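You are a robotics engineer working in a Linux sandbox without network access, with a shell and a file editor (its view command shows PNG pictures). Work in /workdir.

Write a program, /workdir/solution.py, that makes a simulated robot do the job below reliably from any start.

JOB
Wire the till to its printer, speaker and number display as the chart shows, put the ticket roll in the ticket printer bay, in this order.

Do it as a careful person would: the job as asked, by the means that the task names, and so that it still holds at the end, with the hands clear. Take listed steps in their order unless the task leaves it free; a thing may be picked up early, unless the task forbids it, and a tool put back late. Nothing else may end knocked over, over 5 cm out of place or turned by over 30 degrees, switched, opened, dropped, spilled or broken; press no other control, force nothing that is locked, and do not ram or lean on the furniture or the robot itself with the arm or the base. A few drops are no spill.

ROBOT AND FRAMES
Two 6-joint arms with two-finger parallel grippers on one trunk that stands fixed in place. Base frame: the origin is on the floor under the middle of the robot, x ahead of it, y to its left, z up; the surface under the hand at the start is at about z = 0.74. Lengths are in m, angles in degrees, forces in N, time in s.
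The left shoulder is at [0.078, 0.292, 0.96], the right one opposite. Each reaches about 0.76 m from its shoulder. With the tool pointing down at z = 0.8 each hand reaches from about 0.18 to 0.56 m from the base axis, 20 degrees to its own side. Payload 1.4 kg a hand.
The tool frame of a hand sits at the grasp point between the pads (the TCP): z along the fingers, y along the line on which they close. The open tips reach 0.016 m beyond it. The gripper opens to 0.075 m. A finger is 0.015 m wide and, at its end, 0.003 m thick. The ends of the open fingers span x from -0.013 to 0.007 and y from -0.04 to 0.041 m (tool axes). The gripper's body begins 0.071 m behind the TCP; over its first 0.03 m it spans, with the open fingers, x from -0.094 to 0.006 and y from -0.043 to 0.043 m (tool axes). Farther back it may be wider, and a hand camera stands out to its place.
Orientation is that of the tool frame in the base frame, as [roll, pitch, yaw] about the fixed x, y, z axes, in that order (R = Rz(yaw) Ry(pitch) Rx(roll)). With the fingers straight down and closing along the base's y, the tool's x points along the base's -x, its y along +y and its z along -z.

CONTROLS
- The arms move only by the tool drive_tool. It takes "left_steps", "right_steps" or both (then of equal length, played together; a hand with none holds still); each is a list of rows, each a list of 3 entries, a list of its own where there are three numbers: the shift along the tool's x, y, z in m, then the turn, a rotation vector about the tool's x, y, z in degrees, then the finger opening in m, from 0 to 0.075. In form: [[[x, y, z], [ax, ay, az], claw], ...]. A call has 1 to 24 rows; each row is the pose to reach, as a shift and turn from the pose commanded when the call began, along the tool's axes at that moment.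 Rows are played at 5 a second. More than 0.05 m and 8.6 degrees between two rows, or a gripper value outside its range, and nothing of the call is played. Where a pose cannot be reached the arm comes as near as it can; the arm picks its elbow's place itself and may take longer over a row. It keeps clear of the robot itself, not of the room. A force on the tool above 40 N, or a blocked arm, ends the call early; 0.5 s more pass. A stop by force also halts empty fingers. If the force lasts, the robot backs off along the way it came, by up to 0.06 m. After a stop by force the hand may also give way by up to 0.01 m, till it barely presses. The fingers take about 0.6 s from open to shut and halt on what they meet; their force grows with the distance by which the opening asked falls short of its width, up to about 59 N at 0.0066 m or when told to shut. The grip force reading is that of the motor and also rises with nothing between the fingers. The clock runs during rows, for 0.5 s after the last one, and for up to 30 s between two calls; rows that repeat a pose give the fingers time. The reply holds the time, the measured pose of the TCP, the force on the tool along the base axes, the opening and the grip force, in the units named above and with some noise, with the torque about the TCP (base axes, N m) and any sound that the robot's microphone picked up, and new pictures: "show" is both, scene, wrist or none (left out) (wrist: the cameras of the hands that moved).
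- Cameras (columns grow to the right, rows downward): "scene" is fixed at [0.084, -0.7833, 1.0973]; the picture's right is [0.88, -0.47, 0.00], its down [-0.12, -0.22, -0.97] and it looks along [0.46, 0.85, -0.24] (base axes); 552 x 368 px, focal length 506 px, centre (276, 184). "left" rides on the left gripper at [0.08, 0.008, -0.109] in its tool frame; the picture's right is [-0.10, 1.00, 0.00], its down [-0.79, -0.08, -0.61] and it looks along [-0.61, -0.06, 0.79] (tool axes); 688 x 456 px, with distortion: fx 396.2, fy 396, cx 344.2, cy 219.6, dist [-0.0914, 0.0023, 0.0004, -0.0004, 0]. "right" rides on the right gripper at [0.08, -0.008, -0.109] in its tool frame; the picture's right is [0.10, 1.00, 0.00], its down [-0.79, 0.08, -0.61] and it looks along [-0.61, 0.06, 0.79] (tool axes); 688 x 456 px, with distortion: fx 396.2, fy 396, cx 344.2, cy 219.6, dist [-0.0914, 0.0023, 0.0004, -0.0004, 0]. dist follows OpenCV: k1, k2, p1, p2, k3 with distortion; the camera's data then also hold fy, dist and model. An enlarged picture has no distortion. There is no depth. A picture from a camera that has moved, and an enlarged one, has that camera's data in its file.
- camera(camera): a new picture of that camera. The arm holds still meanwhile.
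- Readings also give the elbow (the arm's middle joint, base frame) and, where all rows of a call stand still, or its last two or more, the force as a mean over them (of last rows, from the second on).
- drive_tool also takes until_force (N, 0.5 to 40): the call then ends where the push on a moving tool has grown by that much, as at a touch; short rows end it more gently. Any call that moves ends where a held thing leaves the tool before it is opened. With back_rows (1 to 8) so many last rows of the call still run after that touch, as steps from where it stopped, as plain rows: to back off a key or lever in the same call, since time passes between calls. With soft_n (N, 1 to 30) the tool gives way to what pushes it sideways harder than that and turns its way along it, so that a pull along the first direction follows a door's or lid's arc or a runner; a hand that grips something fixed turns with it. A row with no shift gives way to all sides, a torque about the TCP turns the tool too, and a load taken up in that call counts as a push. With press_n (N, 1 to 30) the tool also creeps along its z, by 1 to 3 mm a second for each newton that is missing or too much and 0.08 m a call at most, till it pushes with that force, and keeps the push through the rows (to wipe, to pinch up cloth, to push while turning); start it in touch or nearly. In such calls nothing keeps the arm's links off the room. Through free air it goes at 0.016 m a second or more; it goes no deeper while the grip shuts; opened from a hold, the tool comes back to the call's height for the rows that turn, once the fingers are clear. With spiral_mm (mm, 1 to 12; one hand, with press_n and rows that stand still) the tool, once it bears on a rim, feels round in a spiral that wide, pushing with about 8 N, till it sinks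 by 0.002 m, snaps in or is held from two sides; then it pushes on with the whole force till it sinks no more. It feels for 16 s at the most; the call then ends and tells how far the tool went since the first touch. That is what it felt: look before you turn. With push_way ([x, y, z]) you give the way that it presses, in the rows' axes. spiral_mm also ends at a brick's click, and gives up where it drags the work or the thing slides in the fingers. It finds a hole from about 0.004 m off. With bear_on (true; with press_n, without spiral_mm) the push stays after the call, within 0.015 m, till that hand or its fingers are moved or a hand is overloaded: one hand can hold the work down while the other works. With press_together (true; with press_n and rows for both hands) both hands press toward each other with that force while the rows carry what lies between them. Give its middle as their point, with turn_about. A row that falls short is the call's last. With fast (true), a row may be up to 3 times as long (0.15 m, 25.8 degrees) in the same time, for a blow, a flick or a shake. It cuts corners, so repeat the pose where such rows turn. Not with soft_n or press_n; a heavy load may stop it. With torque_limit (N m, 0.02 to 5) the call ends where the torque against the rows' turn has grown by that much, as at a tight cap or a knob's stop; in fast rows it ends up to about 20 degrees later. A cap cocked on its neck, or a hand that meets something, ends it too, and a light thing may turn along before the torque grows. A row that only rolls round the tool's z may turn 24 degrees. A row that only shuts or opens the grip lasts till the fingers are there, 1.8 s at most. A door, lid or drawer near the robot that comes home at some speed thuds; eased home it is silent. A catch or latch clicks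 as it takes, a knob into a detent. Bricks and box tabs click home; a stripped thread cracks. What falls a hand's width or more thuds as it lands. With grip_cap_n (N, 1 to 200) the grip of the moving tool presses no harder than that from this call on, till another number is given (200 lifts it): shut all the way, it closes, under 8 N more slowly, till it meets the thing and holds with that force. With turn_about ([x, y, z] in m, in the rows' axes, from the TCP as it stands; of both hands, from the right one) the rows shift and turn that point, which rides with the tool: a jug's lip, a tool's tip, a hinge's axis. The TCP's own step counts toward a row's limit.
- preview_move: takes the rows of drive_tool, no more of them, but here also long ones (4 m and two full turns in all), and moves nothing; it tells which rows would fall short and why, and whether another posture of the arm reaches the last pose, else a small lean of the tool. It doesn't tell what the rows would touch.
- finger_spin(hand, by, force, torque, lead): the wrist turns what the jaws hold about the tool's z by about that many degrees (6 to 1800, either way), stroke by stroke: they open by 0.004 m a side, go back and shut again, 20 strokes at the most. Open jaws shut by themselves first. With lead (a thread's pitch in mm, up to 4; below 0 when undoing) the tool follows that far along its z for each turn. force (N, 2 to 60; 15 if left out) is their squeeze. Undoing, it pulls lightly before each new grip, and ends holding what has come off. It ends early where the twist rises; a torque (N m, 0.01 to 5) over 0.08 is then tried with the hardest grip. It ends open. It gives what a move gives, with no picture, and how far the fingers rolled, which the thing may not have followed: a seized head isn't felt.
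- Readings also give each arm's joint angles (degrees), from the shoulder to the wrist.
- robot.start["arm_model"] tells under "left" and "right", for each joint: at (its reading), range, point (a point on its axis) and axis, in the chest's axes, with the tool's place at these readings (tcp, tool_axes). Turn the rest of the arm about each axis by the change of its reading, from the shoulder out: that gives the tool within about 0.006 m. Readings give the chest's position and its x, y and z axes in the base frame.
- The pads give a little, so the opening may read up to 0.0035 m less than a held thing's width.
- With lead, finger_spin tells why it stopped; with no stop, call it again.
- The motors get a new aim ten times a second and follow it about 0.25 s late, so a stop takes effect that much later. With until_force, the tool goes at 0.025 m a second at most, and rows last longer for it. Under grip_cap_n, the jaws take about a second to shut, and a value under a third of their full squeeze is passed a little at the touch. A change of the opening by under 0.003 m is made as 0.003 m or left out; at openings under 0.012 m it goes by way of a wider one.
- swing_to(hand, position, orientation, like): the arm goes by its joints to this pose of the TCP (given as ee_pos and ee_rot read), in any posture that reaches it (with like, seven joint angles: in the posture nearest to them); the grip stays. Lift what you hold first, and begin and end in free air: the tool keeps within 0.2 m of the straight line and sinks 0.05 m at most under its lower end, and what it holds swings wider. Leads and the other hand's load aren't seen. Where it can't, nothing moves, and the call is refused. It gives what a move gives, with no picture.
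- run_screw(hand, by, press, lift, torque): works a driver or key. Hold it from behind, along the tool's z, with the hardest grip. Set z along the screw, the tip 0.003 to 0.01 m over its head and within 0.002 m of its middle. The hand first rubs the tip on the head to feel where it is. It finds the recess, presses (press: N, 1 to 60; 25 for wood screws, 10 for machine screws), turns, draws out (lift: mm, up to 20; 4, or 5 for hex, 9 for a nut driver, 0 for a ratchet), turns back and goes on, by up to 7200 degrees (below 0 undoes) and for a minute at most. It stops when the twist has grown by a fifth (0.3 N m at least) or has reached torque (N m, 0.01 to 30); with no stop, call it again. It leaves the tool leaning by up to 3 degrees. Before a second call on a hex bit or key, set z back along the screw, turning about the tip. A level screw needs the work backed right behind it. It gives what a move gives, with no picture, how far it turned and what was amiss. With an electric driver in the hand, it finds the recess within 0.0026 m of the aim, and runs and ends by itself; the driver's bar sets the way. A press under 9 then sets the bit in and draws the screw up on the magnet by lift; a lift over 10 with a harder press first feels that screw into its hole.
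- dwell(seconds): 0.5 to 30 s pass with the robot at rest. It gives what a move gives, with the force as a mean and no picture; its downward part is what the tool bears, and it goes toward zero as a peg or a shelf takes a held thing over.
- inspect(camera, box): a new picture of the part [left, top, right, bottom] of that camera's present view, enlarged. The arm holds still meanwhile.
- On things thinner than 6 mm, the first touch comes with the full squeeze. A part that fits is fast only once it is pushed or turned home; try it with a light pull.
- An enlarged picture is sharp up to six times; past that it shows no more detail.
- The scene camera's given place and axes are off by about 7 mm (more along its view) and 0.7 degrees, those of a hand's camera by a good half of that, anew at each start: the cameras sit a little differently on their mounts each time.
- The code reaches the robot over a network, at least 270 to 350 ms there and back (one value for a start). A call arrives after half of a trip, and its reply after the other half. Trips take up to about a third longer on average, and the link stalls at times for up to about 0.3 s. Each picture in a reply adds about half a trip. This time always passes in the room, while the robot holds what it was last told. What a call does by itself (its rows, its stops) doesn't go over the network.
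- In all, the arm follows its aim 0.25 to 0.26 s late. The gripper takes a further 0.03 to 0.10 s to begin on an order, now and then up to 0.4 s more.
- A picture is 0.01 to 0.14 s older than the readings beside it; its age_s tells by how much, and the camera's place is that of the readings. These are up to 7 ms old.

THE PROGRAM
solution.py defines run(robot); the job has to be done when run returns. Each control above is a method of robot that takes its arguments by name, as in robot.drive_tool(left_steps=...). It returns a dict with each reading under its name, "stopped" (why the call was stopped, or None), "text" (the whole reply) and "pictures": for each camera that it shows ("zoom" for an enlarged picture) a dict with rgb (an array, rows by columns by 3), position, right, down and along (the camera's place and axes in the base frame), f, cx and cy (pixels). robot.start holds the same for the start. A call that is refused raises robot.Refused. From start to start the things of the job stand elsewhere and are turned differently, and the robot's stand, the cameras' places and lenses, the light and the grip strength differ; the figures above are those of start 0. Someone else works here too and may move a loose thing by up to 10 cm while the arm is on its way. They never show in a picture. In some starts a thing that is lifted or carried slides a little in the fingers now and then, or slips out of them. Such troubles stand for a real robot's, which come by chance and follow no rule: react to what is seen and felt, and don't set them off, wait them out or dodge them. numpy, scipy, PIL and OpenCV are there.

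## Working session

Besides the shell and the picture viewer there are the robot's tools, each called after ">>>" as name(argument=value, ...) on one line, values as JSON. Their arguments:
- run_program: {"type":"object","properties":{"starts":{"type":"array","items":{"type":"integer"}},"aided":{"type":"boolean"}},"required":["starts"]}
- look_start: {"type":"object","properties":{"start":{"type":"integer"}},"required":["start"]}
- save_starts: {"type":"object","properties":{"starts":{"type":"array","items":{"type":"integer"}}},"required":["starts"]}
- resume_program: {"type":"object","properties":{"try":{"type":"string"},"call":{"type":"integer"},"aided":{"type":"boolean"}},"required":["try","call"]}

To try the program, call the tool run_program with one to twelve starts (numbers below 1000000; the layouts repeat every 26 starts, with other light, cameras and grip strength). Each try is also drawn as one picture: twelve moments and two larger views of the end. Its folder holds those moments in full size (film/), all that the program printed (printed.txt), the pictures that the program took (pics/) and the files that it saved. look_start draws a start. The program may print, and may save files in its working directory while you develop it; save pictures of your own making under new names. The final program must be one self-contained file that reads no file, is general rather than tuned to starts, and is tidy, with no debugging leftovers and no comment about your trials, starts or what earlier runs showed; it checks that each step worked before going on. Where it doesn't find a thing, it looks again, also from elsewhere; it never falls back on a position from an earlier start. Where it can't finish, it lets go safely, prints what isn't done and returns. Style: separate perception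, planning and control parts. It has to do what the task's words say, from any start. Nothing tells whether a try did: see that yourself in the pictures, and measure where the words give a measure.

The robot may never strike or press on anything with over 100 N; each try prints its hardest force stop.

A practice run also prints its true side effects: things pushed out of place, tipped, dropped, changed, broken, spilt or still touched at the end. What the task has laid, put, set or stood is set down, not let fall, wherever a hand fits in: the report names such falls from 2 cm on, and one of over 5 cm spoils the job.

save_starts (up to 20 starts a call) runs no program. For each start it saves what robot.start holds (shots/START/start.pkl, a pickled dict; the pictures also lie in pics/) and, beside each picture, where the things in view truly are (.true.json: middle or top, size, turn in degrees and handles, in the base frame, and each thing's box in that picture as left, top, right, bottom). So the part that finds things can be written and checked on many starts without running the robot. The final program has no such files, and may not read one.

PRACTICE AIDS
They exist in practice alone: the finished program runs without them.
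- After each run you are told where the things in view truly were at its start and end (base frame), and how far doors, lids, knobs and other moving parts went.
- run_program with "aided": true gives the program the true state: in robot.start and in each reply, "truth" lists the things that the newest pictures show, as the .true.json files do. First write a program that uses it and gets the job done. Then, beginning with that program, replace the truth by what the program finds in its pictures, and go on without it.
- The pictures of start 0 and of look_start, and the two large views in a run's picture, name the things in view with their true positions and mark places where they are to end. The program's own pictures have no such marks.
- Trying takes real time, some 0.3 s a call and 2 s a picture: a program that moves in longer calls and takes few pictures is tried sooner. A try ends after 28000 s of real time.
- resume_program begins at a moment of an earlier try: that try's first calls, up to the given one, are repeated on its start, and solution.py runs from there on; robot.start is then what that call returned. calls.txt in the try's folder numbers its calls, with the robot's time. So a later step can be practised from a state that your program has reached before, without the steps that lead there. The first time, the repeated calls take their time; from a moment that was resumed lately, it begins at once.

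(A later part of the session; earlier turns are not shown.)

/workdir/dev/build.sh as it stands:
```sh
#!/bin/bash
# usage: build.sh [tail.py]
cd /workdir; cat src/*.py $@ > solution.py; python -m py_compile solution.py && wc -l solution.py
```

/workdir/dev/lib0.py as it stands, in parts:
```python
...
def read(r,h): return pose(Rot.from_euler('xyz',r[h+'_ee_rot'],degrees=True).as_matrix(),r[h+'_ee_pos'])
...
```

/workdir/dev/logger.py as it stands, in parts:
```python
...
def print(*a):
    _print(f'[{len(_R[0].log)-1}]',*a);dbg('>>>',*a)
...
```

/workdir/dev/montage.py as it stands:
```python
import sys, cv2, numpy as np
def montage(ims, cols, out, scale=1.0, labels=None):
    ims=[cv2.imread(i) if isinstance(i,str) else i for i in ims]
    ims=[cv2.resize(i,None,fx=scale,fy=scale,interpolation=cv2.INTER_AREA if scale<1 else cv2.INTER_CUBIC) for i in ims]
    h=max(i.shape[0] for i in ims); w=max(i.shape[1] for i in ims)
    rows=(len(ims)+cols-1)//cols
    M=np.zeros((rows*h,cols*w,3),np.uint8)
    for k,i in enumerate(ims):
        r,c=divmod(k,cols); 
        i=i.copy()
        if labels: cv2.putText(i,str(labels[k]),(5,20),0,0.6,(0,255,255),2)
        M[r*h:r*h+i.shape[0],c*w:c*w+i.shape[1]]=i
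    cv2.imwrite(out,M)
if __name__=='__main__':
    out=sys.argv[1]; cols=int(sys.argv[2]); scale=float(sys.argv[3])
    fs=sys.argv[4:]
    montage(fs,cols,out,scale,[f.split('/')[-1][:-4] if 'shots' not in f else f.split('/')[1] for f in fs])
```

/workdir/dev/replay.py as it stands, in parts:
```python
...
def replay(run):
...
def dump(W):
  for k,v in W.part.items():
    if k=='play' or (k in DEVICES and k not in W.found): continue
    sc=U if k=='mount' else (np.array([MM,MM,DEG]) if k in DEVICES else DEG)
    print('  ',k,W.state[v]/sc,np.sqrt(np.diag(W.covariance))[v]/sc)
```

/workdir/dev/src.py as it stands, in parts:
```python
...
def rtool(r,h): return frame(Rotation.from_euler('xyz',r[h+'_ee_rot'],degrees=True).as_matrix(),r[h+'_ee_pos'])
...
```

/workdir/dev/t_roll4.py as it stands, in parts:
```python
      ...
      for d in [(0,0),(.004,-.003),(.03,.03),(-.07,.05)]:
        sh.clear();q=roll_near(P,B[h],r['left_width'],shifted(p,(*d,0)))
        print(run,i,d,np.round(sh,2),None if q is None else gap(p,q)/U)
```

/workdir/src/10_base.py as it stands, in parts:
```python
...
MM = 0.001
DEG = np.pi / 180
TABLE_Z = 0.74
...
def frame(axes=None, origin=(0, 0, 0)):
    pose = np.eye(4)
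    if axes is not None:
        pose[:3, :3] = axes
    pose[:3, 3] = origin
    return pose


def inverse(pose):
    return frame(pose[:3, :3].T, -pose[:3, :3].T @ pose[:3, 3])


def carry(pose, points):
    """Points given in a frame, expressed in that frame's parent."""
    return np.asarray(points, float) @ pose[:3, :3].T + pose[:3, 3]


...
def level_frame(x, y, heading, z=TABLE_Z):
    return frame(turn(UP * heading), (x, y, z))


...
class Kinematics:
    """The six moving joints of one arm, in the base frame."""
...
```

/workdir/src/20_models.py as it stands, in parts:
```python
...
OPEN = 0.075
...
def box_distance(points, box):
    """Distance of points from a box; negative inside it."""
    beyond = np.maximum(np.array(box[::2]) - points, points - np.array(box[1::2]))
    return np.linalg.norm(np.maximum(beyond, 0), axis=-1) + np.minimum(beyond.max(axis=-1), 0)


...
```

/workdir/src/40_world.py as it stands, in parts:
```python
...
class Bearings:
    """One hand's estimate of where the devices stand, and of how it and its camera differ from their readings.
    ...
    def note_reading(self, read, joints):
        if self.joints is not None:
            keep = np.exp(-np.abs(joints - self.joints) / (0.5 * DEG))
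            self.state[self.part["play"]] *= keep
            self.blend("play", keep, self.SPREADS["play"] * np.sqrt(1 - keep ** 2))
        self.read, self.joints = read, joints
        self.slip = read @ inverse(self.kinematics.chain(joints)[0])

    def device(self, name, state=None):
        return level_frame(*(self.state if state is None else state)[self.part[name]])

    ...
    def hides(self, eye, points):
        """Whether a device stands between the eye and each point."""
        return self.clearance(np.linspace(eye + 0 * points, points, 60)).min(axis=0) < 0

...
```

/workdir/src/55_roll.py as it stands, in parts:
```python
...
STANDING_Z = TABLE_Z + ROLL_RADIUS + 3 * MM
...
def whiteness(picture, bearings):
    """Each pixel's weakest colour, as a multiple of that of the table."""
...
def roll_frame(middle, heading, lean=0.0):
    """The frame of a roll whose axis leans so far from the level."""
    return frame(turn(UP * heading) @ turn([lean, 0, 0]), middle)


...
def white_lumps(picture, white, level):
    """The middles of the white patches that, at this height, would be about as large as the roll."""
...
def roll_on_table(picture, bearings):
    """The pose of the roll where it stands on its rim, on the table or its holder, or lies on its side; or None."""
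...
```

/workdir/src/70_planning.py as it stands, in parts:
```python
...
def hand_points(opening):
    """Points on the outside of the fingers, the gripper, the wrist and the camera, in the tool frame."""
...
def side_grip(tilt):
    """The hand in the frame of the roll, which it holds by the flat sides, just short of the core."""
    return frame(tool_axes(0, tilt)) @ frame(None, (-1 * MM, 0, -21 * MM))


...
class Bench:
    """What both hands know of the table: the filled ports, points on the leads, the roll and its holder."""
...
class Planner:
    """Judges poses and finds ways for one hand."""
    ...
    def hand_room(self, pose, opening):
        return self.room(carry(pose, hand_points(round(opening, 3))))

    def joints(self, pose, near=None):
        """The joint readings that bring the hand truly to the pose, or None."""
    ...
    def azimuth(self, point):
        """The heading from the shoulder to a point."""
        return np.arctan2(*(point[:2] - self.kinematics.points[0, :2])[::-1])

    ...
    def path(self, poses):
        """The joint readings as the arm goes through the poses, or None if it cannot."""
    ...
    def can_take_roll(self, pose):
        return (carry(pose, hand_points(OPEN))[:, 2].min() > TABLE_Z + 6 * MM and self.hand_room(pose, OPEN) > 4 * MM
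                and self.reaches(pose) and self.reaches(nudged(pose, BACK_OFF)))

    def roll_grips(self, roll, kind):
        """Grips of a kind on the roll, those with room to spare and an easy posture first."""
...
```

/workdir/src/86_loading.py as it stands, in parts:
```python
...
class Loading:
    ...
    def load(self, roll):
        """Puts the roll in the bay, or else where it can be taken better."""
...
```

```bash
cd /workdir && sed -n 1,188p src/20_models.py | cut -c1-170 | grep -v '^    "' | head -150; sed -n 1,291p src/40_world.py
```

```text
# ======================================================================================
# Models of the things
# ======================================================================================

# Bold capitals of the printed labels, 100 units high: advance, then outline and holes as x y pairs.
GLYPHS = {
          "31 16 50 16 65 20 75 33 78 50 75 67 65 79 47 84 31 84"),
          "27 50 30 33 40 20 56 15 73 20 83 33 86 50 83 67 73 80 56 85 40 80 30 67"),
          "31 51 53 51 65 55 71 67 66 79 52 84 31 84"),
          "31 54 58 54 71 58 76 69 71 80 58 84 31 84"),
              "70 98 82 90 89 75 68 73 62 83 48 87 33 84 28 74 33 66 47 61 71 55 85 46 91 30 87 13 74 2 48 -1 "
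              "25 1 11 11"),
                "70 61 74 76 69 91 57 99",
          "40 45 51 41 56 29 52 17 40 13 29 17 25 29 30 41", "40 87 50 83 53 73 50 63 40 59 31 63 28 73 31 83"),
}


def box_outline(u, v, width, height):
    return np.array([(-1, -1), (-1, 1), (1, 1), (1, -1)]) * (width / 2, height / 2) + (u, v)


def disc_outline(u, v, diameter, corners=32):
    angles = np.arange(corners) * 2 * np.pi / corners
    return np.c_[np.cos(angles), np.sin(angles)] * diameter / 2 + (u, v)


def lettering(word, u, v, width, height):
    letters, pen = [], 0
    for letter in word:
        advance, *outlines = GLYPHS[letter]
        letters.append([np.array(o.split(), float).reshape(-1, 2) + (pen, 0) for o in outlines])
        pen += advance
    left, right = letters[0][0][:, 0].min(), letters[-1][0][:, 0].max()
    scale = (width / (right - left), height / 100)
    return [[(o - ((left + right) / 2, 50)) * scale + (u, v) for o in letter] for letter in letters]


@dataclass(eq=False)
class Face:

    Places are in mm: u to the right of the face's middle, v above the table. The device's frame
    stands at u = v = 0, with x pointing into the device.
    paint: float
    ink: float
    shapes: list = field(default_factory=list)
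    marks: list = field(default_factory=list)
    letters: list = field(default_factory=list)
    landmarks: list = field(default_factory=list)
    sockets: dict = field(default_factory=dict)

    def add(self, outlines, shade, margin=None):
        """Prints a shape; with a margin, it also becomes a mark to measure by."""
        self.shapes.append((outlines, shade))
        if margin is not None:
            corners = np.vstack(outlines)
            self.marks.append((*(corners.min(0) - margin), *(corners.max(0) + margin)))

    def add_word(self, word, u, v, width, height):
        for letter in lettering(word, u, v, width, height):
            self.add(letter, self.ink, margin=1.4)
            self.letters.append(self.marks.pop())

    def add_socket(self, name, u, label):
        """Prints a socket and its label, given as (offset, width, height)."""
        size, (offset, width, height) = SOCKET_SIZES[name], label
        outline = box_outline if len(size) == 2 else disc_outline
        self.add([outline(u, SOCKET_V, *np.add(size, 2 * SOCKET_RIM))], 150, margin=0.8)
        self.add([outline(u, SOCKET_V, *size)], 30)
        self.sockets[name] = self.marks[-1]
        self.add_word(name.upper(), u + offset, LABEL_V, width, height)
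        self.landmarks.append((u - width / 2 - 3, SOCKET_V - 8, u + width / 2 + 3, LABEL_V + 7))


# In mm: width and height, or diameter, of each socket; its rim; the heights of its middle and of its label.
SOCKET_SIZES = {"printer": (12.6, 9.2), "speaker": (4.4,), "display": (6.4,)}
SOCKET_RIM, SOCKET_PROUD, SOCKET_V, LABEL_V = 0.8, 0.3, 45.0, 65.7


def make_faces():
    till, printer, speaker, display = Face(180, 35), Face(50, 240), Face(160, 35), Face(48, 230)
    till.add_socket("printer", -90, label=(0.0, 53.0, 8.6))
    till.add_socket("display", 20, label=(0.0, 53.5, 8.9))
    till.add_socket("speaker", 100, label=(-0.25, 54.35, 7.9))
    for vents in np.split(np.linspace(-126.4, 127.3, 36), 12):
        till.add([box_outline(u, 15.55, 2.4, 17) for u in vents], 50, margin=2.2)
    printer.add_socket("printer", 0, label=(0.2, 53.8, 8.6))
    speaker.add_socket("speaker", 0, label=(-0.05, 54.25, 7.9))
    for columns in np.split(np.linspace(-27, 27, 8), 4):
        for rows in np.split(84 + 7.48 * np.arange(6), 3):
            speaker.add([disc_outline(u, v, 3.7) for u in columns for v in rows], 35, margin=1.8)
    display.add_socket("display", 0, label=(0.2, 53.5, 8.9))
    display.add([box_outline(0, 113, 88, 58)], 22)
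    for digit in lettering("88", -0.15, 112.65, 61.6, 39.5):
        display.add(digit, 100, margin=1.5)
    bay = Face(100, 30, landmarks=[(-19.0, -7.0, 19.0, 7.0)])
    bay.add_word("ROLL", 0, 0, 33.2, 8.6)
    return {"till": till, "printer": printer, "speaker": speaker, "display": display, "bay": bay}


FACES = make_faces()
DEVICES = ("till", "printer", "speaker", "display")


def face_points(uv, proud=0.0):
    uv = np.asarray(uv, float)
    return np.stack([np.full(uv.shape[:-1], -proud), -uv[..., 0], uv[..., 1]], axis=-1) * MM


# Boxes (near x, far x, right y, left y, bottom z, top z) in each device's frame.
SOLIDS = {
             (0.16, 0.30, -0.13, 0.13, 0.083, 0.095)],
}
# The part of the table on which things may lie, in the printer's frame.
TABLE_TOP = (-0.27, 0.1, -0.75, 0.33, -0.01, 0.06)
# How far to the left of the till each device roughly stands; this only guides the search for it.
ROW = {"till": 0.0, "printer": 0.255, "speaker": -0.235, "display": -0.37}

# The hand, in the tool frame.
OPEN = 0.075
CAMERA_AT = np.array([0.08, 0.0, -0.109])
# Sections through the end of a finger: z, front x, back x, thickness.
FINGER_END = ((0.016, -0.004, 0.005, 0.0028), (0.004, -0.0145, 0.0052, 0.0052), (-0.006, -0.023, 0.0055, 0.007))
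# A finger seen from the side (x, z), and boxes round the gripper, the wrist and the camera.
FINGER_PROFILE = ((0.0055, -0.071), (0.0055, -0.02), (0.005, 0.016), (-0.004, 0.016), (-0.032, -0.017),
                  (-0.05, -0.038), (-0.068, -0.046), (-0.094, -0.05), (-0.094, -0.071))
HAND_BLOCKS = ((-0.094, 0.006, -0.043, 0.043, -0.101, -0.071), (-0.1, 0.01, -0.045, 0.045, -0.135, -0.101),
               (-0.125, 0.0, -0.045, 0.045, -0.2, -0.135), (0.068, 0.091, -0.02, 0.02, -0.124, -0.101))


def finger_end(side, opening):
    return np.array([(x, side * (opening / 2 + y), z) for z, front, back, thickness in FINGER_END
                     for x in (front, back) for y in (0, thickness)])


def past_fingers(points, eye, opening, margin):
    x, y, z = np.moveaxis(np.linspace(points, eye, 60), 2, 0)
    front = np.interp(-z, *np.array([(-z, x) for x, z in FINGER_PROFILE[3:8]]).T)
    within = (np.abs(y) > opening / 2 - margin) & (x > front - margin) & (x < 0.0055 + margin) & (z < 0.016 + margin)
    return ~within.any(axis=0)


def box_corners(box):
    return np.array(list(itertools.product(box[:2], box[2:4], box[4:])), float)


def box_distance(points, box):
    beyond = np.maximum(np.array(box[::2]) - points, points - np.array(box[1::2]))
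    return np.linalg.norm(np.maximum(beyond, 0), axis=-1) + np.minimum(beyond.max(axis=-1), 0)


# ======================================================================================
# Perception: where the devices and the hands truly are
# ======================================================================================

def match_fingertip(picture, tool, side, opening, reach):
    """Seeks a finger's end against a lighter ground; gives its tip in the tool frame and its pixel."""
    corners = finger_end(side, opening)
    outline = picture.pixels(carry(tool, corners))
    tip = corners[:4].mean(axis=0)
    expected = picture.pixels(carry(tool, tip))
    scale = picture.focal[0] * MM / np.linalg.norm(tip - CAMERA_AT)
    low, size = np.round(expected - np.array([8, 4]) * scale), np.round(np.array([16, 13]) * scale).astype(int)
    model = np.ones(size[::-1] * 4, np.float32)
    hull = cv2.convexHull(np.round((((outline - low) + 0.5) * 4 - 0.5) * 16).astype(np.int32))
    cv2.fillConvexPoly(model, hull, 0.0, shift=4)
    model = cv2.GaussianBlur(cv2.resize(model, tuple(size.tolist()), interpolation=cv2.INTER_AREA), (0, 0), 0.7)
    pad = int(reach * scale)
    grid = np.stack(np.meshgrid(*[np.arange(-pad, n + pad) for n in size]), axis=-1) + low
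    found = peak(cv2.matchTemplate(picture.sample(picture.rgb.max(axis=2), grid), model, cv2.TM_CCOEFF_NORMED))
    if found is None or found[1] < 0.9:
        return None
    return tip, expected + found[0] - pad


def yellowness(picture):
    """How yellow each pixel is, with the colour cast taken out, and how bright against the whole picture."""
    rgb = cv2.GaussianBlur(picture.rgb, (0, 0), 1.5) + 1
    cast = np.median(rgb / rgb.mean(axis=2, keepdims=True), axis=(0, 1))
    rgb = rgb / cast
    brightness = rgb.max(axis=2)
    return (rgb[..., :2].min(axis=2) - rgb[..., 2]) / (brightness + 10), brightness / np.median(brightness)


def find_row(pictures):
    """Rough pose of the row of devices: where the cream, yellow and black boxes fit the colours best."""
    maps = []
    for picture in pictures:
        yellow, bright = yellowness(picture)
        cream, gold, dark = (yellow > 0.13) & (yellow < 0.47), yellow >= 0.47, (bright < 0.62) & (yellow < 0.13)
        grey = ~(cream | gold | dark)
        black = 0.5 * dark - 0.7 * grey
        looks = {"till": 1.0 * cream - grey, "speaker": 2.0 * gold - grey, "printer": black, "display": black}
        maps.append({d: cv2.GaussianBlur(m.astype(np.float32), (0, 0), 3) for d, m in looks.items()})
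    inner = {}
    for device, boxes in SOLIDS.items():
        box = np.add(boxes[0], np.tile([0.012, -0.012], 3))
        counts = (4, 4, 2) if device == "till" else (2, 2, 3)
        lines = [np.linspace(box[2 * i], box[2 * i + 1], n) for i, n in enumerate(counts)]
        inner[device] = np.array(list(itertools.product(*lines))) + (0, ROW[device], 0)

    def best(xs, ys, headings):
        places = np.array([(x, y, 0) for x in xs for y in ys])
        results = []
        for heading in headings:
            score = np.zeros(len(places))
            for (picture, looks), device in itertools.product(zip(pictures, maps), DEVICES):
                points = places[:, None] + carry(level_frame(0, 0, heading), inner[device])
                pixels = picture.pixels(points)
                seen = picture.holds(pixels) & ((points - picture.pose[:3, 3]) @ picture.pose[:3, 2] > 0.05)
                score += (picture.sample(looks[device], pixels) * seen).sum(axis=1)
            results.append((score.max(), *places[score.argmax(), :2], heading))
        return max(results)

    _, x, y, heading = best(np.arange(0.2, 0.8, 0.025), np.arange(-0.6, 0.6, 0.025), np.arange(-72, 73, 8) * DEG)
    near = np.linspace(-1, 1, 9)
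    _, x, y, heading = best(x + 0.03 * near, y + 0.03 * near, heading + 10 * DEG * near)
    return level_frame(x, y, heading)


class Bearings:
    """One hand's estimate of where the devices stand, and of how it and its camera differ from their readings.

    An iterated Kalman filter over the devices' places, the joints' steady offsets, their play, which
    changes as the arm moves, and the error of the camera's mount. An offset of the first joint only
    turns all that this hand sees and does alike, so it is left at zero.
    """
    SPREADS = {"offset": np.array([0.01, 1.5, 1.5, 3.5, 1.5, 1.5]) * DEG,
               "play": np.array([0.28, 0.15, 0.15, 0.25, 0.25, 0.35]) * DEG,
               "mount": np.array([7 * MM, 5 * MM, 8 * MM, 0.5 * DEG, 0.5 * DEG, 0.5 * DEG]),
               **{device: np.array([0.03, 0.04, 8 * DEG]) for device in DEVICES}}

    def __init__(self, kinematics, row):
        self.kinematics, self.row = kinematics, row
        ends = np.cumsum([len(s) for s in self.SPREADS.values()])
        self.part = {name: np.arange(end - len(s), end) for (name, s), end in zip(self.SPREADS.items(), ends)}
        self.state = np.zeros(ends[-1])
        self.covariance = np.diag(np.concatenate(list(self.SPREADS.values())) ** 2)
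        self.joints = self.read = self.slip = None
        self.found, self.studied, self.tips_seen = set(), set(), set()
        for device in DEVICES:
            self.forget(device)

    def expect(self, device, pose):
        """Forgets what is known of a device, but for a rough place."""
        self.state[self.part[device]] = (*pose[:2, 3], heading_of(pose))
        self.blend(device, 0.0, self.SPREADS[device])
        self.found.discard(device)
        self.studied.discard(device)

    def forget(self, device):
        """Expects a device only in its rough place in the row, going by another one that has been found."""
        other = next((d for d in DEVICES[::-1] if d != device and d in self.found), None)
        row = self.row if other is None else self.device(other) @ frame(None, (0, -ROW[other], 0))
        self.expect(device, row @ frame(None, (0, ROW[device], 0)))

    def learn_from(self, other):
        for device in other.found - self.found:
            self.expect(device, other.device(device))

    def blend(self, name, keep, spread):
        """Keeps a share of what is known about a part of the state and adds fresh uncertainty."""
        part, keep = self.part[name], np.broadcast_to(keep, len(spread))
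        self.covariance[part] *= keep[:, None]
        self.covariance[:, part] *= keep
        self.covariance[part, part] += np.square(spread)

    def note_reading(self, read, joints):
        if self.joints is not None:
            keep = np.exp(-np.abs(joints - self.joints) / (0.5 * DEG))
            self.state[self.part["play"]] *= keep
            self.blend("play", keep, self.SPREADS["play"] * np.sqrt(1 - keep ** 2))
        self.read, self.joints = read, joints
        self.slip = read @ inverse(self.kinematics.chain(joints)[0])

    def device(self, name, state=None):
        return level_frame(*(self.state if state is None else state)[self.part[name]])

    def socket(self, port):
        """Frame at the mouth of a socket, x pointing into it."""
        area = FACES[port.device].sockets[port.lead.device]
        return self.device(port.device) @ frame(None, face_points(np.add(area[:2], area[2:]) / 2, SOCKET_PROUD))

    def seat(self):
        """The roll's pose in the printer's bay."""
        return self.device("printer") @ frame(None, ROLL_SEAT)

    def clearance(self, points):
        """Distance of each point from the nearest device; negative inside one."""
        distances = []
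        for device, boxes in SOLIDS.items():
            local = carry(inverse(self.device(device)), points)
            distances += [box_distance(local, box) for box in boxes]
        return np.min(distances, axis=0)

    def hides(self, eye, points):
        """Whether a device stands between the eye and each point."""
        return self.clearance(np.linspace(eye + 0 * points, points, 60)).min(axis=0) < 0

    def joint_errors(self, state=None):
        state = self.state if state is None else state
        return state[self.part["offset"]] + state[self.part["play"]]

    def tool(self, state=None):
        """Where the hand truly is."""
        return self.slip @ self.kinematics.chain(self.joints + self.joint_errors(state))[0]

    def mounted(self, on_tool, state=None):
        """Where a camera truly is that is said to sit thus on the tool."""
        state = self.state if state is None else state
        pivot = frame(None, CAMERA_AT)
        return self.tool(state) @ nudged(pivot, state[self.part["mount"]]) @ inverse(pivot) @ on_tool

    def camera(self, picture, state=None):
        return self.mounted(inverse(self.read) @ picture.read_pose, state)

    def solve(self, picture, sightings, noise, start):
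        """The state and covariance that best explain sightings (owner, point, pixel), and who agrees."""
        owners = np.array([s[0] for s in sightings])
        points, pixels = (np.array([s[i] for s in sightings]) for i in (1, 2))
        noise = np.where(owners == "tool", 2 * noise, noise)[:, None]
        active = np.concatenate([part for name, part in self.part.items() if name not in DEVICES or name in owners])
        state = start.copy()

        def misfit(values):
            trial = state.copy()
            trial[active] = values
            placed = np.empty_like(points)
            for owner in set(owners):
                pose = self.tool(trial) if owner == "tool" else self.device(owner, trial)
                placed[owners == owner] = carry(pose, points[owners == owner])
            return ((picture.pixels(placed, self.camera(picture, trial)) - pixels) / noise).ravel()

        prior = np.linalg.inv(self.covariance)
        for tolerance in (100, 30, 10, 4, 2.5, 2.5):
            error, slope = jacobian(misfit, state[active])
            distance = np.linalg.norm(error.reshape(-1, 2), axis=1)
            weight = np.repeat(1 / (1 + (distance / tolerance) ** 2) ** 2, 2)
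            information, pull = prior.copy(), prior @ (state - self.state)
            information[np.ix_(active, active)] += slope.T @ (slope * weight[:, None])
            pull[active] += slope.T @ (weight * error)
            state -= np.linalg.solve(information, pull)
        return state, np.linalg.inv(information), distance < 4

    def doubts(self, picture):
        """For each device, how far it may be from where this camera expects it."""
        def places(state):
            view = inverse(self.camera(picture, state))
            return np.concatenate([carry(view @ self.device(d, state), (0, 0, SOCKET_V * MM)) for d in DEVICES])

        slopes = np.split(jacobian(places, self.state)[1], len(DEVICES))
        return {d: np.sqrt(np.linalg.eigvalsh(s @ self.covariance @ s.T)[-1]) for d, s in zip(DEVICES, slopes)}

    def search(self, picture, device):
        """Sightings of a device's labels, sought widely and at several distances."""
        best = []
        for depth, twist in itertools.product(np.arange(-0.06, 0.061, 0.02), (-8 * DEG, 0, 8 * DEG)):
            pose = nudged(self.device(device), (depth, 0, 0, 0, 0, twist))
            found = [match_area(picture, device, pose, area, 60, 0.6) for area in FACES[device].landmarks]
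            found = [f for f in found if f and f[2] > 0.66]
            best = max(best, found, key=lambda group: sum(f[2] - 0.5 for f in group))
        return [(device, *f[:2]) for f in best]

    def sightings(self, picture, state, device, areas, reach, least_score, least_scale):
        pose = self.device(device, state)
        matches = [match_area(picture, device, pose, area, reach, least_scale) for area in areas]
        return [(device, *match[:2]) for match in matches if match and match[2] > least_score]

    def fingertips(self, picture, opening):
        if opening < OPEN - 0.5 * MM or not picture.lens.any():
            return []
        reaches = {side: 3 if side in self.tips_seen else 16 for side in (-1, 1)}
        tips = [match_fingertip(picture, self.tool(), side, OPEN, reach) for side, reach in reaches.items()]
        return [("tool", *tip) for tip in tips if tip]

    def observe(self, picture, opening):
        """Takes in a picture of the hand's camera and sets its pose. Gives the marks that it confirmed."""
        self.blend("till", 1.0, np.array([0.3 * MM, 0.3 * MM, 0.05 * DEG]))
        state = self.state
        picture.pose = self.camera(picture)
        noise = 0.25 if picture.lens.any() else 0.4
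        tips, doubts, rough = self.fingertips(picture, opening), self.doubts(picture), []
        for device in DEVICES:
            if doubts[device] < 6 * MM:
                rough += self.sightings(picture, state, device, FACES[device].landmarks, 16, 0.66, 0.6)
            elif picture.lens.any():
                rough += self.search(picture, device)
        sure = {device for device in DEVICES if doubts[device] < 2 * MM}
        if rough:
            state = self.solve(picture, tips + rough, 1.5 * picture.focal[0] / 400, state)[0]
        for reach, slack in ((3.4, 3), (1.6, 1)):
            picture.pose, seen = self.camera(picture, state), list(tips)
            for device in sure | {s[0] for s in rough}:
                letters = self.sightings(picture, state, device, FACES[device].letters, reach, 0.8, 1.1)
                if len(letters) >= 5 or device in sure:
                    seen += letters + self.sightings(picture, state, device, FACES[device].marks, reach, 0.8, 1.1)
            if not seen:
                picture.pose = self.camera(picture)
                return []
            state, covariance, agree = self.solve(picture, seen, noise * slack, state)
        self.state, self.covariance = state, (covariance + covariance.T) / 2
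        picture.pose = self.camera(picture)
        seen = [s for s, ok in zip(seen, agree) if ok]
        self.tips_seen |= {np.sign(s[1][1]) for s in seen if s[0] == "tool"}
        self.found |= {device for device in DEVICES if sum(s[0] == device for s in seen) >= 5}
        return [s for s in seen if s[0] != "tool"]

    def glimpse(self, picture, port, opening, reach):
        """Takes in what shows of a socket's label between the shut fingers. Tells whether it was made out."""
        device, pose, to_tool = port.device, self.device(port.device), inverse(self.tool())
        area = FACES[device].sockets[port.lead.device]
        places = (area[0] + area[2]) / 2 + np.arange(-20, 20, 0.5)
        rows = LABEL_V - 7, LABEL_V + 6.5
        free = [past_fingers(carry(to_tool @ pose, face_points(np.c_[places, np.full(len(places), v)])),
                             carry(to_tool, picture.pose[:3, 3]), opening, 0.7 * MM) for v in rows]
        places = places[free[0] & free[1]]
        if len(places) < 10:
            return False
        match = match_glimpse(picture, device, pose, (places[0], rows[0], places[-1], rows[1]), reach)
        if match is None or match[2] < 0.85:
            return False
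        self.state, self.covariance, _ = self.solve(picture, [(device, *match[:2])], 0.5, self.state)
        picture.pose = self.camera(picture)
        return True

    def read_bay(self, picture):
        """Takes in the word on the floor of the printer's bay. Tells whether it was made out."""
        self.blend("printer", 1.0, np.array([2 * MM, 2 * MM, 0.5 * DEG]))
        state = self.state
        for areas, reach in ((FACES["bay"].landmarks, 14), (FACES["bay"].letters, 2.5)):
            picture.pose, floor = self.camera(picture, state), self.device("printer", state) @ BAY_FLOOR
            matches = [match_area(picture, "bay", floor, area, reach) for area in areas]
            seen = [("printer", carry(BAY_FLOOR, match[0]), match[1]) for match in matches if match and match[2] > 0.7]
            if 2 * len(seen) <= len(areas):
                picture.pose = self.camera(picture)
                return False
            state, covariance, _ = self.solve(picture, seen, 0.4, state)
        self.state, self.covariance = state, (covariance + covariance.T) / 2
        picture.pose = self.camera(picture)
        return True
```

```bash
cd /workdir && cp solution.py keep/final_041.py && dev/build.sh dev/logger.py && sed -n '/^SOLIDS/,/^TABLE_TOP/p' src/20_models.py; sed -n '150,188p' src/20_models.py; cat src/25_plugs.py | tail -20
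```

```text
2472 solution.py
SOLIDS = {
    "till": [(0, 0.32, -0.145, 0.145, 0, 0.083), (0.014, 0.14, -0.125, 0.125, 0.083, 0.137),
             (0.16, 0.30, -0.13, 0.13, 0.083, 0.095)],
    "printer": [(0, 0.115, -0.0525, 0.0525, 0, 0.105)],
    "speaker": [(0, 0.07, -0.0425, 0.0425, 0, 0.139)],
    "display": [(0, 0.04, -0.0525, 0.0525, 0, 0.149)],
}
# The part of the table on which things may lie, in the printer's frame.
TABLE_TOP = (-0.27, 0.1, -0.75, 0.33, -0.01, 0.06)
HAND_BLOCKS = ((-0.094, 0.006, -0.043, 0.043, -0.101, -0.071), (-0.1, 0.01, -0.045, 0.045, -0.135, -0.101),
               (-0.125, 0.0, -0.045, 0.045, -0.2, -0.135), (0.068, 0.091, -0.02, 0.02, -0.124, -0.101))


def finger_end(side, opening):
    """Corners of the end of the finger on the +y (side 1) or -y (side -1) side, in the tool frame."""
    return np.array([(x, side * (opening / 2 + y), z) for z, front, back, thickness in FINGER_END
                     for x in (front, back) for y in (0, thickness)])


def past_fingers(points, eye, opening, margin):
    """Which points the eye sees clear of nearly shut fingers; all in the tool frame."""
    x, y, z = np.moveaxis(np.linspace(points, eye, 60), 2, 0)
    front = np.interp(-z, *np.array([(-z, x) for x, z in FINGER_PROFILE[3:8]]).T)
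    within = (np.abs(y) > opening / 2 - margin) & (x > front - margin) & (x < 0.0055 + margin) & (z < 0.016 + margin)
    return ~within.any(axis=0)


def box_corners(box):
    return np.array(list(itertools.product(box[:2], box[2:4], box[4:])), float)


def box_distance(points, box):
    """Distance of points from a box; negative inside it."""
    beyond = np.maximum(np.array(box[::2]) - points, points - np.array(box[1::2]))
    return np.linalg.norm(np.maximum(beyond, 0), axis=-1) + np.minimum(beyond.max(axis=-1), 0)


# The direction, in the tool frame, in which the camera sees past the fingertips.
FREE_SIGHT = np.array([-np.sin(19 * DEG), 0.0, np.cos(19 * DEG)])

ROLL_RADIUS, ROLL_CORE, ROLL_WIDTH = 0.029, 0.006, 0.044
# The roll with its holder, in the roll's frame: y along its axis, z up.
ROLL_BOX = (-0.031, 0.031, -0.026, 0.026, -0.033, 0.03)
# In the printer's frame: the bay's floor, as a face, and the middle of the roll as it stands there.
BAY_FLOOR, BAY_DEPTH = frame(turn([0, np.pi / 2, 0]), (0.0495, 0.0, 0.08)), 0.024
ROLL_SEAT = BAY_FLOOR[:3, 3] + ROLL_RADIUS * UP
ROLL_RIMS = np.array([(x, y, z) for x, z in disc_outline(0, 0, 2 * ROLL_RADIUS)
                      for y in (-ROLL_WIDTH / 2, ROLL_WIDTH / 2)])
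        return np.array([self.tip, 0, 0])

    @property
    def box(self):
        return -self.length - self.boot, self.tip, -self.width / 2, self.width / 2, -self.height / 2, self.height / 2


LEADS = (Lead("blue", "printer", cable=0.345, width=16 * MM, tip=13 * MM),
         Lead("green", "speaker", cable=0.255, width=12 * MM, tip=14 * MM),
         Lead("red", "display", cable=0.56, width=12 * MM, tip=10 * MM))


@dataclass(frozen=True)
class Port:
    """The socket of a device that a lead goes into."""
    device: str
    lead: Lead

    def __str__(self):
        return f"the {self.lead.colour} lead into the {self.device}"
```

>>> run_program(starts=[1028], aided=true)

```text
start 1028: the program ran to its end; ended at 477 s after 347 calls; force stops 0; side effects: none; picture: runs/043_start1028/film.png
truly, at the start (base frame, m): blue lead middle [0.287, 0.283, 0.743]; blue plug middle [0.371, 0.186, 0.746], turned -97.0 degrees; blue plug middle [0.392, 0.355, 0.746], turned -97.0 degrees; green lead middle [0.298, -0.127, 0.743]; green plug middle [0.323, -0.029, 0.746], turned -54.0 degrees; green plug middle [0.399, -0.135, 0.746], turned -54.0 degrees; red lead middle [0.228, -0.098, 0.742]; red plug middle [0.373, 0.061, 0.746], turned -96.0 degrees; red plug middle [0.339, -0.283, 0.746], turned -96.0 degrees; ticket roll middle [0.468, 0.429, 0.773], turned 59.0 degrees; ticket printer bay top [0.534, 0.31, 0.82], turned -90.0 degrees; roll holder middle [0.469, 0.428, 0.745], turned 59.0 degrees; cream till middle [0.642, 0.065, 0.808], turned -87.0 degrees
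truly, at the end (base frame, m): blue lead middle [0.376, 0.227, 0.766]; blue plug middle [0.464, 0.146, 0.785], turned -87.0 degrees; blue plug middle [0.474, 0.31, 0.785], turned -90.0 degrees; green lead middle [0.398, -0.113, 0.777]; green plug middle [0.475, -0.044, 0.785], turned -87.0 degrees; green plug middle [0.474, -0.18, 0.785], turned -90.0 degrees; red lead middle [0.345, -0.144, 0.757]; red plug middle [0.469, 0.036, 0.785], turned -87.0 degrees; red plug middle [0.472, -0.315, 0.785], turned -90.0 degrees; ticket roll middle [0.534, 0.31, 0.849], turned 90.0 degrees; ticket printer bay top [0.534, 0.31, 0.82], turned -90.0 degrees; roll holder middle [0.469, 0.428, 0.745], turned 59.0 degrees
[46] Plugged the blue lead into the till.
[88] Plugged the blue lead into the printer.
[141] Plugged the green lead into the speaker.
[184] Plugged the green lead into the till.
[236] Plugged the red lead into the display.
[281] Plugged the red lead into the till.
[347] The job is done.
[347] real time 617 cpu 45
```

```bash
cd /workdir && grep -n dwell runs/042_start1028/calls.txt; sed -n '280,312p' runs/042_start1028/calls.txt | tr '\n' ';'; ls runs/042_start1028/pics | grep png | tr '\n' ' '; cat dev/mv.sh; ls dev
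```

```text
307:307 413.8 s dwell
280 376.1 s drive_tool;281 377.7 s drive_tool;282 379.1 s drive_tool;283 379.4 s preview_move;284 381.0 s drive_tool;285 382.6 s drive_tool;286 383.6 s drive_tool;287 384.5 s preview_move;288 387.4 s drive_tool;289 388.3 s drive_tool;290 389.3 s preview_move;291 391.5 s drive_tool;292 391.9 s preview_move;293 393.9 s drive_tool;294 394.9 s drive_tool;295 396.0 s preview_move;296 396.3 s preview_move;297 398.3 s drive_tool;298 399.3 s drive_tool;299 401.1 s drive_tool;300 402.1 s drive_tool;301 404.0 s drive_tool;302 405.0 s drive_tool;303 407.1 s drive_tool;304 409.3 s drive_tool;305 409.6 s preview_move;306 412.0 s drive_tool;307 413.8 s dwell;308 415.6 s drive_tool;309 417.2 s drive_tool;310 417.6 s preview_move;311 419.2 s drive_tool;312 420.2 s drive_tool;000_left.png 000_right.png 000_scene.png 006_left.png 010_left.png 013_left.png 017_left.png 026_left.png 033_left.png 035_left.png 043_left.png 044_zoom.png 046_zoom.png 062_left.png 065_left.png 069_left.png 078_left.png 084_left.png 087_left.png 094_left.png 095_zoom.png 098_zoom.png 100_zoom.png 103_zoom.png 117_left.png 121_left.png 127_right.png 131_right.png 134_right.png 143_right.png 149_right.png 151_right.png 158_right.png 159_zoom.png 162_zoom.png 164_zoom.png 179_right.png 182_right.png 185_right.png 194_right.png 200_right.png 202_right.png 209_right.png 210_zoom.png 212_zoom.png 226_right.png 230_right.png 233_right.png 236_right.png 239_right.png 243_right.png 250_right.png 256_right.png 258_right.png 264_right.png 265_zoom.png 267_zoom.png 281_right.png 284_right.png 292_right.png 298_right.png 299_right.png 301_right.png 307_right.png 308_zoom.png 310_zoom.png 312_zoom.png 315_zoom.png 328_right.png 331_right.png 336_left.png 340_left.png 342_left.png 345_left.png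 355_left.png 358_left.png 362_left.png 365_left.png 368_left.png 371_left.png 374_left.png 377_left.png 381_left.png 384_left.png 387_left.png 390_left.png 393_left.png 396_left.png 400_left.png 403_left.png 406_left.png 409_left.png 412_left.png 415_left.png 419_left.png 422_left.png 425_left.png 429_left.png 432_left.png 436_left.png 439_left.png 442_left.png 445_left.png 448_left.png 451_left.png 454_left.png 457_left.png 461_left.png 464_left.png 467_left.png 470_left.png 473_left.png 476_left.png 479_left.png 483_left.png 486_left.png 489_left.png 492_left.png 495_left.png 498_left.png 502_left.png 506_left.png 509_left.png 512_left.png 515_left.png 518_left.png 521_left.png 524_left.png 528_left.png 531_left.png 534_left.png 537_left.png 540_left.png 543_left.png 546_left.png 549_left.png 552_left.png 556_left.png 559_left.png 562_left.png 565_left.png 568_left.png 571_left.png 574_left.png #!/bin/bash
# mv.sh run cols scale n1 n2 ...
r=$1;c=$2;s=$3;shift 3; python /workdir/dev/montage.py /workdir/dev/m0.png $c $s $(printf "/workdir/runs/$r/v%04d.jpg " $@)
P.pkl
ba.py
ba2.py
build.sh
c22.json
dbg.sh
ed.py
fing.py
glyph.py
kinfit.py
lib0.py
lint.py
logger.py
m0.png
m1.png
m2.png
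mk_picks.py
mkres.sh
montage.py
mv.sh
picks.pkl
plugs.pkl
poses.pkl
replay.py
sfm.py
src.py
stats.py
stats2.py
stats3.py
steps.py
t_13.py
t_22.py
t_22b.py
t_62.py
t_88.py
t_88b.py
t_bay.py
t_bay2.py
t_depth.py
t_dims.py
t_ends.py
t_enter.py
t_enter2.py
t_final.py
t_hand.py
t_held.py
t_k.py
t_lag.py
t_lag2.py
t_lag3.py
t_lay.py
t_len.py
t_out.py
t_pick.py
t_plug.py
t_prev.py
t_pull.py
t_push.py
t_red.py
t_roll.py
t_roll2.py
t_roll3.py
t_roll4.py
t_row.py
t_seat.py
t_short.py
t_still.py
t_tips.py
t_tips2.py
t_track.py
t_way.py
t_world.py
tri.py
v1.py
v2.py
v3.py
v4.py
v5.py
wire.py
x0.pkl
x1.py
x10.py
x2.py
x3.py
x4.py
x5.py
x6.py
x7.py
x9.py
xres.py
```

```bash
cd /workdir && cat dev/src.py; cat dev/t_22b.py | head -40; cat dev/replay.py | head -30
```

```text
import os
os.environ['OMP_NUM_THREADS']='1';os.environ['OPENBLAS_NUM_THREADS']='1'
import glob,sys,pickle,time,json
sys.path.insert(0,'/workdir/dev')
from montage import montage
for _f in sorted(glob.glob('/workdir/src/*.py')): exec(compile(open(_f).read(),_f,'exec'))
np.set_printoptions(suppress=True,linewidth=200,precision=2)
U=np.array([MM]*3+[DEG]*3)
def rtool(r,h): return frame(Rotation.from_euler('xyz',r[h+'_ee_rot'],degrees=True).as_matrix(),r[h+'_ee_pos'])
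def truths(s):
    L={}
    for ss in (s%26,s%26+26):
      if ss<40:
       for c in ['scene','left','right']:
        for t in json.load(open(f'/workdir/shots/{ss}/pics/000_{c}.true.json'))['things']: L[(t['name'],str(t.get('centre')))]=t
    return list(L.values())
exec(open('/workdir/dev/replay.py').read())
exec(open('/workdir/dev/src.py').read())
S=pickle.load(open('/workdir/shots/22/start.pkl','rb'))
printer=level_frame(0.703-0.0495*.7071,-0.052+0.0495*.7071,-45*DEG)
res=[]
for hand in HANDS:
  B=Bearings(Kinematics(S,hand),printer@frame(None,(0,-0.255,0)))
  for d,y in (('printer',0),('speaker',-0.49),('display',-0.625)): B.expect(d,printer@frame(None,(0,y,0)))
  B.note_reading(rtool(S,hand),np.radians(S[hand+'_joint angles'])[B.kinematics.moving])
  p=Planner(B,Bench());port=Port('display',LEADS[2]);K=B.kinematics
  for flip in (0,1):
    print(hand,'flip',flip,'   rolls -90..90')
    for t in range(-40,71,10):
      row=''
      for f in range(-90,91,15):
        ax=tool_axes(0,t*DEG)@turn([0,0,np.pi*flip]);tip=finger_end(1,0)[:4]@ax.T
        g=frame(ax,(-0.016-tip[:,0].max(),0,-3.8*MM-tip[:,2].min()))
        home=B.socket(port)@frame(turn([f*DEG,0,0]))@g
        room=min(p.hand_room(home,0.012),carry(home,hand_points(0.012))[:,2].min()-TABLE_Z);q=None
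        if room>0.003:
          for da in (0,-0.6,0.6):
            for j6 in (0,1.5,-1.5):
              q=p.joints(home,np.r_[(p.azimuth(home[:3,3])+da)*K.axes[0,2],np.radians([30,100,20,90]),j6])
              if q is not None: break
            if q is not None: break
        row+='   .   ' if room<=0.003 else '%3.0f/%s'%(room*1000,'---' if q is None else '%3.0f'%(q[2]/DEG))
        if q is not None: res.append((hand,flip,t,f,home.tolist()))
      if row.strip(' .'): print('%3d'%t,row)
json.dump(res,open('/workdir/dev/c22.json','w'));print(len(res))
def load(run):
  L=pickle.load(open(f'/workdir/runs/{run}/log.pkl','rb'))
  for r in L:
    for d in (r.get('pictures') or {}).values():
      if d['rgb'].ndim<3: d['rgb']=cv2.imdecode(d['rgb'],1)
  return L
def replay(run):
  L=load(run)
  kin={h:Kinematics(L[0],h) for h in HANDS}
  pics=[Picture(L[0]['pictures'][c]) for c in ('scene','left','right')]
  row=find_row(pics); B={h:Bearings(kin[h],row) for h in HANDS}
  for i,r in enumerate(L):
    if 'left_ee_pos' in r:
      for h in HANDS: B[h].note_reading(rtool(r,h),np.radians(r[h+'_joint angles'])[kin[h].moving])
      last=r
    for c,d in r.get('pictures',{}).items():
      if c=='scene' or (c=='zoom' and r.get('tag')=='side'): continue
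      h=c if c!='zoom' else min(HANDS,key=lambda h:np.linalg.norm(np.subtract(last[h+'_ee_pos'],d['position'])))
      P=Picture(d)
      B[h].learn_from(B['left' if h=='right' else 'right'])
      seen=P.marks=B[h].observe(P,last[h+'_width'])
      yield i,r,c,h,P,B,seen
def bgr(P): return np.ascontiguousarray(P.rgb[...,::-1].astype(np.uint8))
def dots(im,px,col=(0,255,255),r=1):
    for p in px: cv2.circle(im,(int(round(p[0]*16)),int(round(p[1]*16))),int(r*16),col,-1,cv2.LINE_AA,4)
def draw_plug(im,P,lead,pose,col=(0,255,255),r=1):
    pts,_=plug_outline(lead,carry(inverse(pose),P.pose[:3,3]))
    dots(im,P.pixels(carry(pose,pts)),col,r)
    dots(im,P.pixels(carry(pose,[[lead.tip,0,0]])),(255,0,255),2*r)
def dump(W):
```

```bash
cd /workdir && python dev/montage.py dev/m0.png 3 0.6 runs/042_start1028/pics/{355,358,362,365,368,371,374,377,381}_left.png
```

```text
(no output)
```

View /workdir/dev/m0.png

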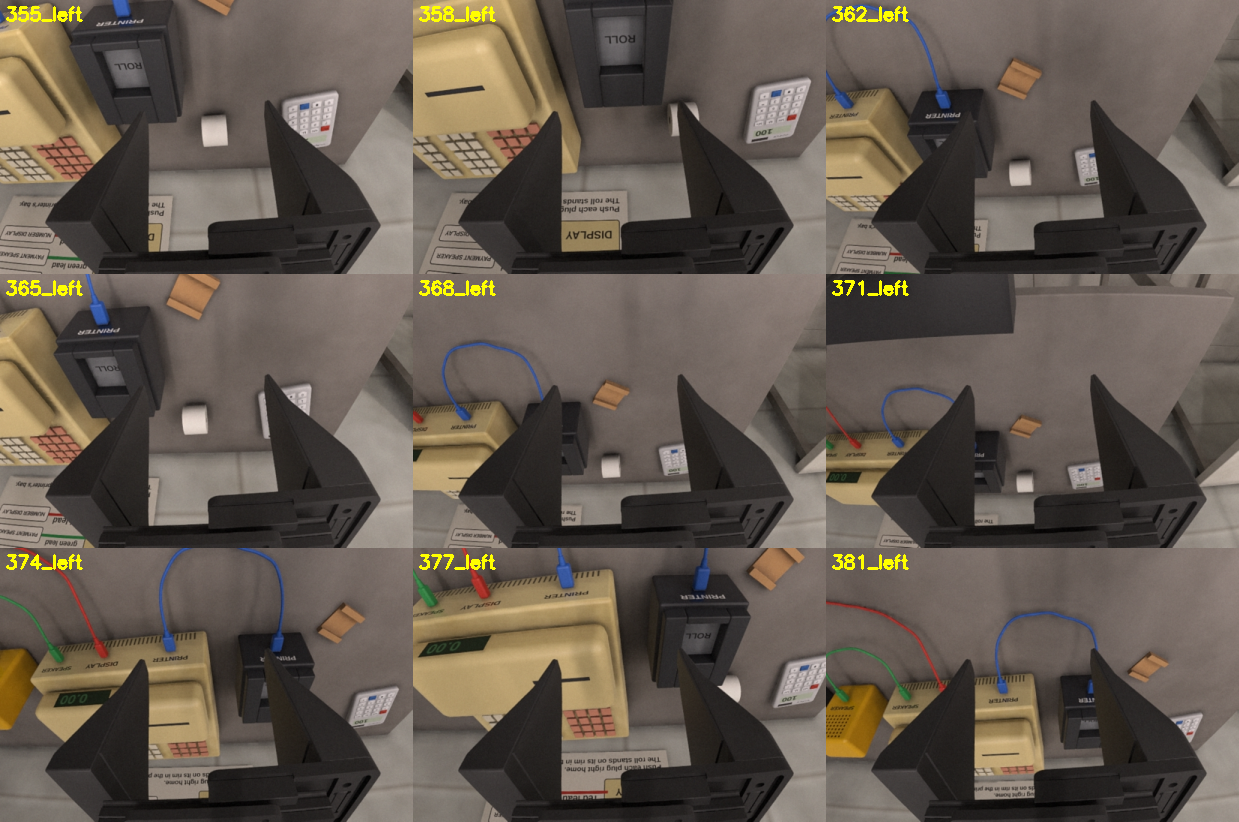

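```bash
cd /workdir && cat > dev/t_far.py <<'E'
exec(open('/workdir/dev/src.py').read())
S=pickle.load(open('/workdir/shots/2/start.pkl','rb'))
def setup(px,py):
    printer=level_frame(px,py,0)
    B=Bearings(Kinematics(S,'left'),printer@frame(None,(0,-0.255,0)))
    B.note_reading(rtool(S,'left'),np.radians(S['left_joint angles'])[B.kinematics.moving])
    return B,Planner(B,Bench())
if __name__=='__main__':
  B,p=setup(0.484,0.31)
  roll=roll_frame((0.714,0.413,0.769),3*DEG)
  for t in range(30,91,5):
    pose=roll@side_grip(t*DEG)
    seed=np.r_[p.azimuth(pose[:3,3])*B.kinematics.axes[0,2],np.radians([30,100,20,90,0])]
    q=p.joints(pose,seed)
    print(t,'low %.1f'%((carry(pose,hand_points(OPEN))[:,2].min()-TABLE_Z)/MM),'room %.1f'%(p.hand_room(pose,OPEN)/MM),None if q is None else q/DEG,p.can_take_roll(pose))
  print(B.kinematics.limits/DEG)
  for h in (0,30,60,90,120,150):
    print('heading',h)
    for y in np.arange(0.65,0.3,-0.04):
      print('%.2f'%y,' '.join(('S' if p.roll_grips(roll_frame((x,y,0.769),h*DEG),side_grip) else 'g' if p.roll_grips(roll_frame((x,y,0.769),h*DEG),girth_grip) else '.') for x in np.arange(0.5,0.82,0.03)))
E
python dev/t_far.py
```

```text
30 low 31.3 room 22.9 None False
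35 low 30.8 room 22.3 None False
40 low 30.3 room 22.0 [-10.8   79.25  26.81  34.07  84.96  -5.95] True
45 low 29.7 room 20.6 [-11.    70.    48.38  16.78  84.32  -5.64] True
50 low 29.1 room 10.0 [-11.2   65.76  60.35   4.05  83.69  -5.25] True
55 low 25.3 room -0.4 [-11.4   63.41  69.12  -7.37  83.1   -4.8 ] False
60 low 12.1 room -1.7 [-11.59  62.36  75.9  -18.1   82.54  -4.27] False
65 low -1.0 room -2.0 [-11.77  62.38  81.11 -28.36  82.04  -3.68] False
70 low -13.8 room -4.2 [-11.94  63.33  84.98 -38.21  81.59  -3.03] False
75 low -26.4 room -5.6 [-12.09  65.11  87.59 -47.64  81.21  -2.32] False
80 low -38.4 room -5.8 [-12.23  67.63  88.96 -56.59  80.91  -1.56] False
85 low -50.0 room -6.0 [-12.34  70.8   89.12 -64.99  80.69  -0.77] False
90 low -61.0 room -6.0 [-12.43  74.53  88.07 -72.73  80.57   0.05] False
[[-148.  173.]
 [ -88.  118.]
 [   2.  175.]
 [ -88.   88.]
 [   2.  178.]
 [-118.  118.]]
heading 0
0.65 S S S S S S . . . . .
0.61 S S S S S S S . . . .
0.57 S S S S S S S S . . .
0.53 S S S S S S S S S . .
0.49 S S S S S S S S S . .
0.45 S S S S S S S S S S .
0.41 g g g . . . S S S S .
0.37 . . . . . . . . . . .
0.33 . . . . . . . . . . .
heading 30
0.65 S S S S S S S . . . .
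0.61 S S S S S S S S . . .
0.57 S S S S S S S S S . .
0.53 S S S S S S S S S . .
0.49 S S S S S S S S S . .
0.45 S S S S . . . . . S .
0.41 g g g g S . . . . S .
0.37 g . . . S . . . . S .
0.33 . . . . . . . . . S .
heading 60
0.65 S S S S S S . . . . .
0.61 S S S S S S S . . . .
0.57 S S S S S S S . . . .
0.53 S S S S S S S . . . .
0.49 S S S S g g g S . . .
0.45 S S S S g g g g . . .
0.41 S S . S . g g g . . .
0.37 . . . . . . . g . . .
0.33 . . . . . . . . g . .
heading 90
0.65 S S S S g g . . . . .
0.61 S S S S g g g . . . .
0.57 S S S S g g g g . . .
0.53 S S S g g g g g . . .
0.49 S S S g g g g g g . .
0.45 S S S g g g g g g . .
0.41 S S S . . . g . g . .
0.37 S S . . . . . . . g .
0.33 . . . . . . . . . g .
heading 120
0.65 g g g g g g g . . . .
0.61 g g g g g g g . . . .
0.57 S g g g g g g g . . .
0.53 S g g g g g g g . . .
0.49 S S g g g g g g g . .
0.45 S S S g . . . . . . .
0.41 S S S S . . . . . . .
0.37 S . . . . . . . . . .
0.33 . . . . . . . . . . .
heading 150
0.65 S S g g g g . . . . .
0.61 S S S S g g . . . . .
0.57 S S S S S g g . . . .
0.53 S S S S S S g . . . .
0.49 S S S S S S S . . . .
0.45 S S S S S S S S . . .
0.41 S S S S S S S S S . .
0.37 S . . . . . . S S . .
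0.33 . . . . . . . . S . .
```

```bash
cd /workdir && grep -n "TABLE_TOP" src/*.py; nproc; ls -d runs/03[3-9]_* runs/040_* | wc -l; cat > dev/t_range.py <<'E'
exec(open('/workdir/dev/replay.py').read().join([open('/workdir/dev/src.py').read(),'']) if False else open('/workdir/dev/src.py').read())
from multiprocessing import Pool
RANGE=(-0.32,0.34,-0.8,0.42,-0.01,0.06)
def lumps_on_table(picture, white, bearings):
    to_printer, eye = inverse(bearings.device("printer")), picture.pose[:3, 3]
    return [middle for middle in white_lumps(picture, white, STANDING_Z)
            if box_distance(carry(to_printer, middle), RANGE) < 0 and not bearings.hides(eye, middle)]
_fo=fit_outline
def fit_outline(P,*a,**k):
    r=_fo(P,*a,**k);P.fits=getattr(P,'fits',[])+[r];return r
def one(run):
    out=[];roll=None
    for i,r,c,h,P,B,seen in replay(run):
        for t in r.get('truth') or []:
            if t['name']=='ticket roll': roll=np.array(t['centre'])
        if c!='left' or r['left_width']<0.07 or roll is None: continue
        P.fits=[];b=B[h]
        lumps=lumps_on_table(P,whiteness(P,b),b)
        got=roll_on_table(P,b)
        pr=inverse(b.device('printer'))
        for l in lumps:
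            if np.linalg.norm(l[:2]-roll[:2])>0.07:
                sh=max([s for q,s in P.fits if np.linalg.norm(q[:2,3]-l[:2])<0.05],default=0)
                out.append((run,i,carry(pr,l)[:2].round(2).tolist(),round(sh,2),got is not None and np.linalg.norm(got[:2,3]-roll[:2])>0.07))
    return out
runs=sorted(os.path.basename(p) for p in glob.glob('/workdir/runs/03[5678]_*')+glob.glob('/workdir/runs/040_*'))
with Pool(os.cpu_count()) as p: res=sum(p.map(one,runs,1),[])
pickle.dump(res,open('/workdir/dev/range.pkl','wb'))
print(len(runs),len(res))
for r in res:
    if r[3]>0.55: print(r)
E
time python dev/t_range.py
```

```text
src/20_models.py:138:TABLE_TOP = (-0.27, 0.1, -0.75, 0.33, -0.01, 0.06)
src/55_roll.py:19:    bare = (box_distance(carry(inverse(bearings.device("printer")), points), TABLE_TOP) < 0) \
src/55_roll.py:100:            if box_distance(carry(to_printer, middle), TABLE_TOP) < 0.05 and not bearings.hides(eye, middle)]
2
85
Still running in the background as job /tmp/bash_jobs.1000/ff8889b1080e (pid 13583).
```

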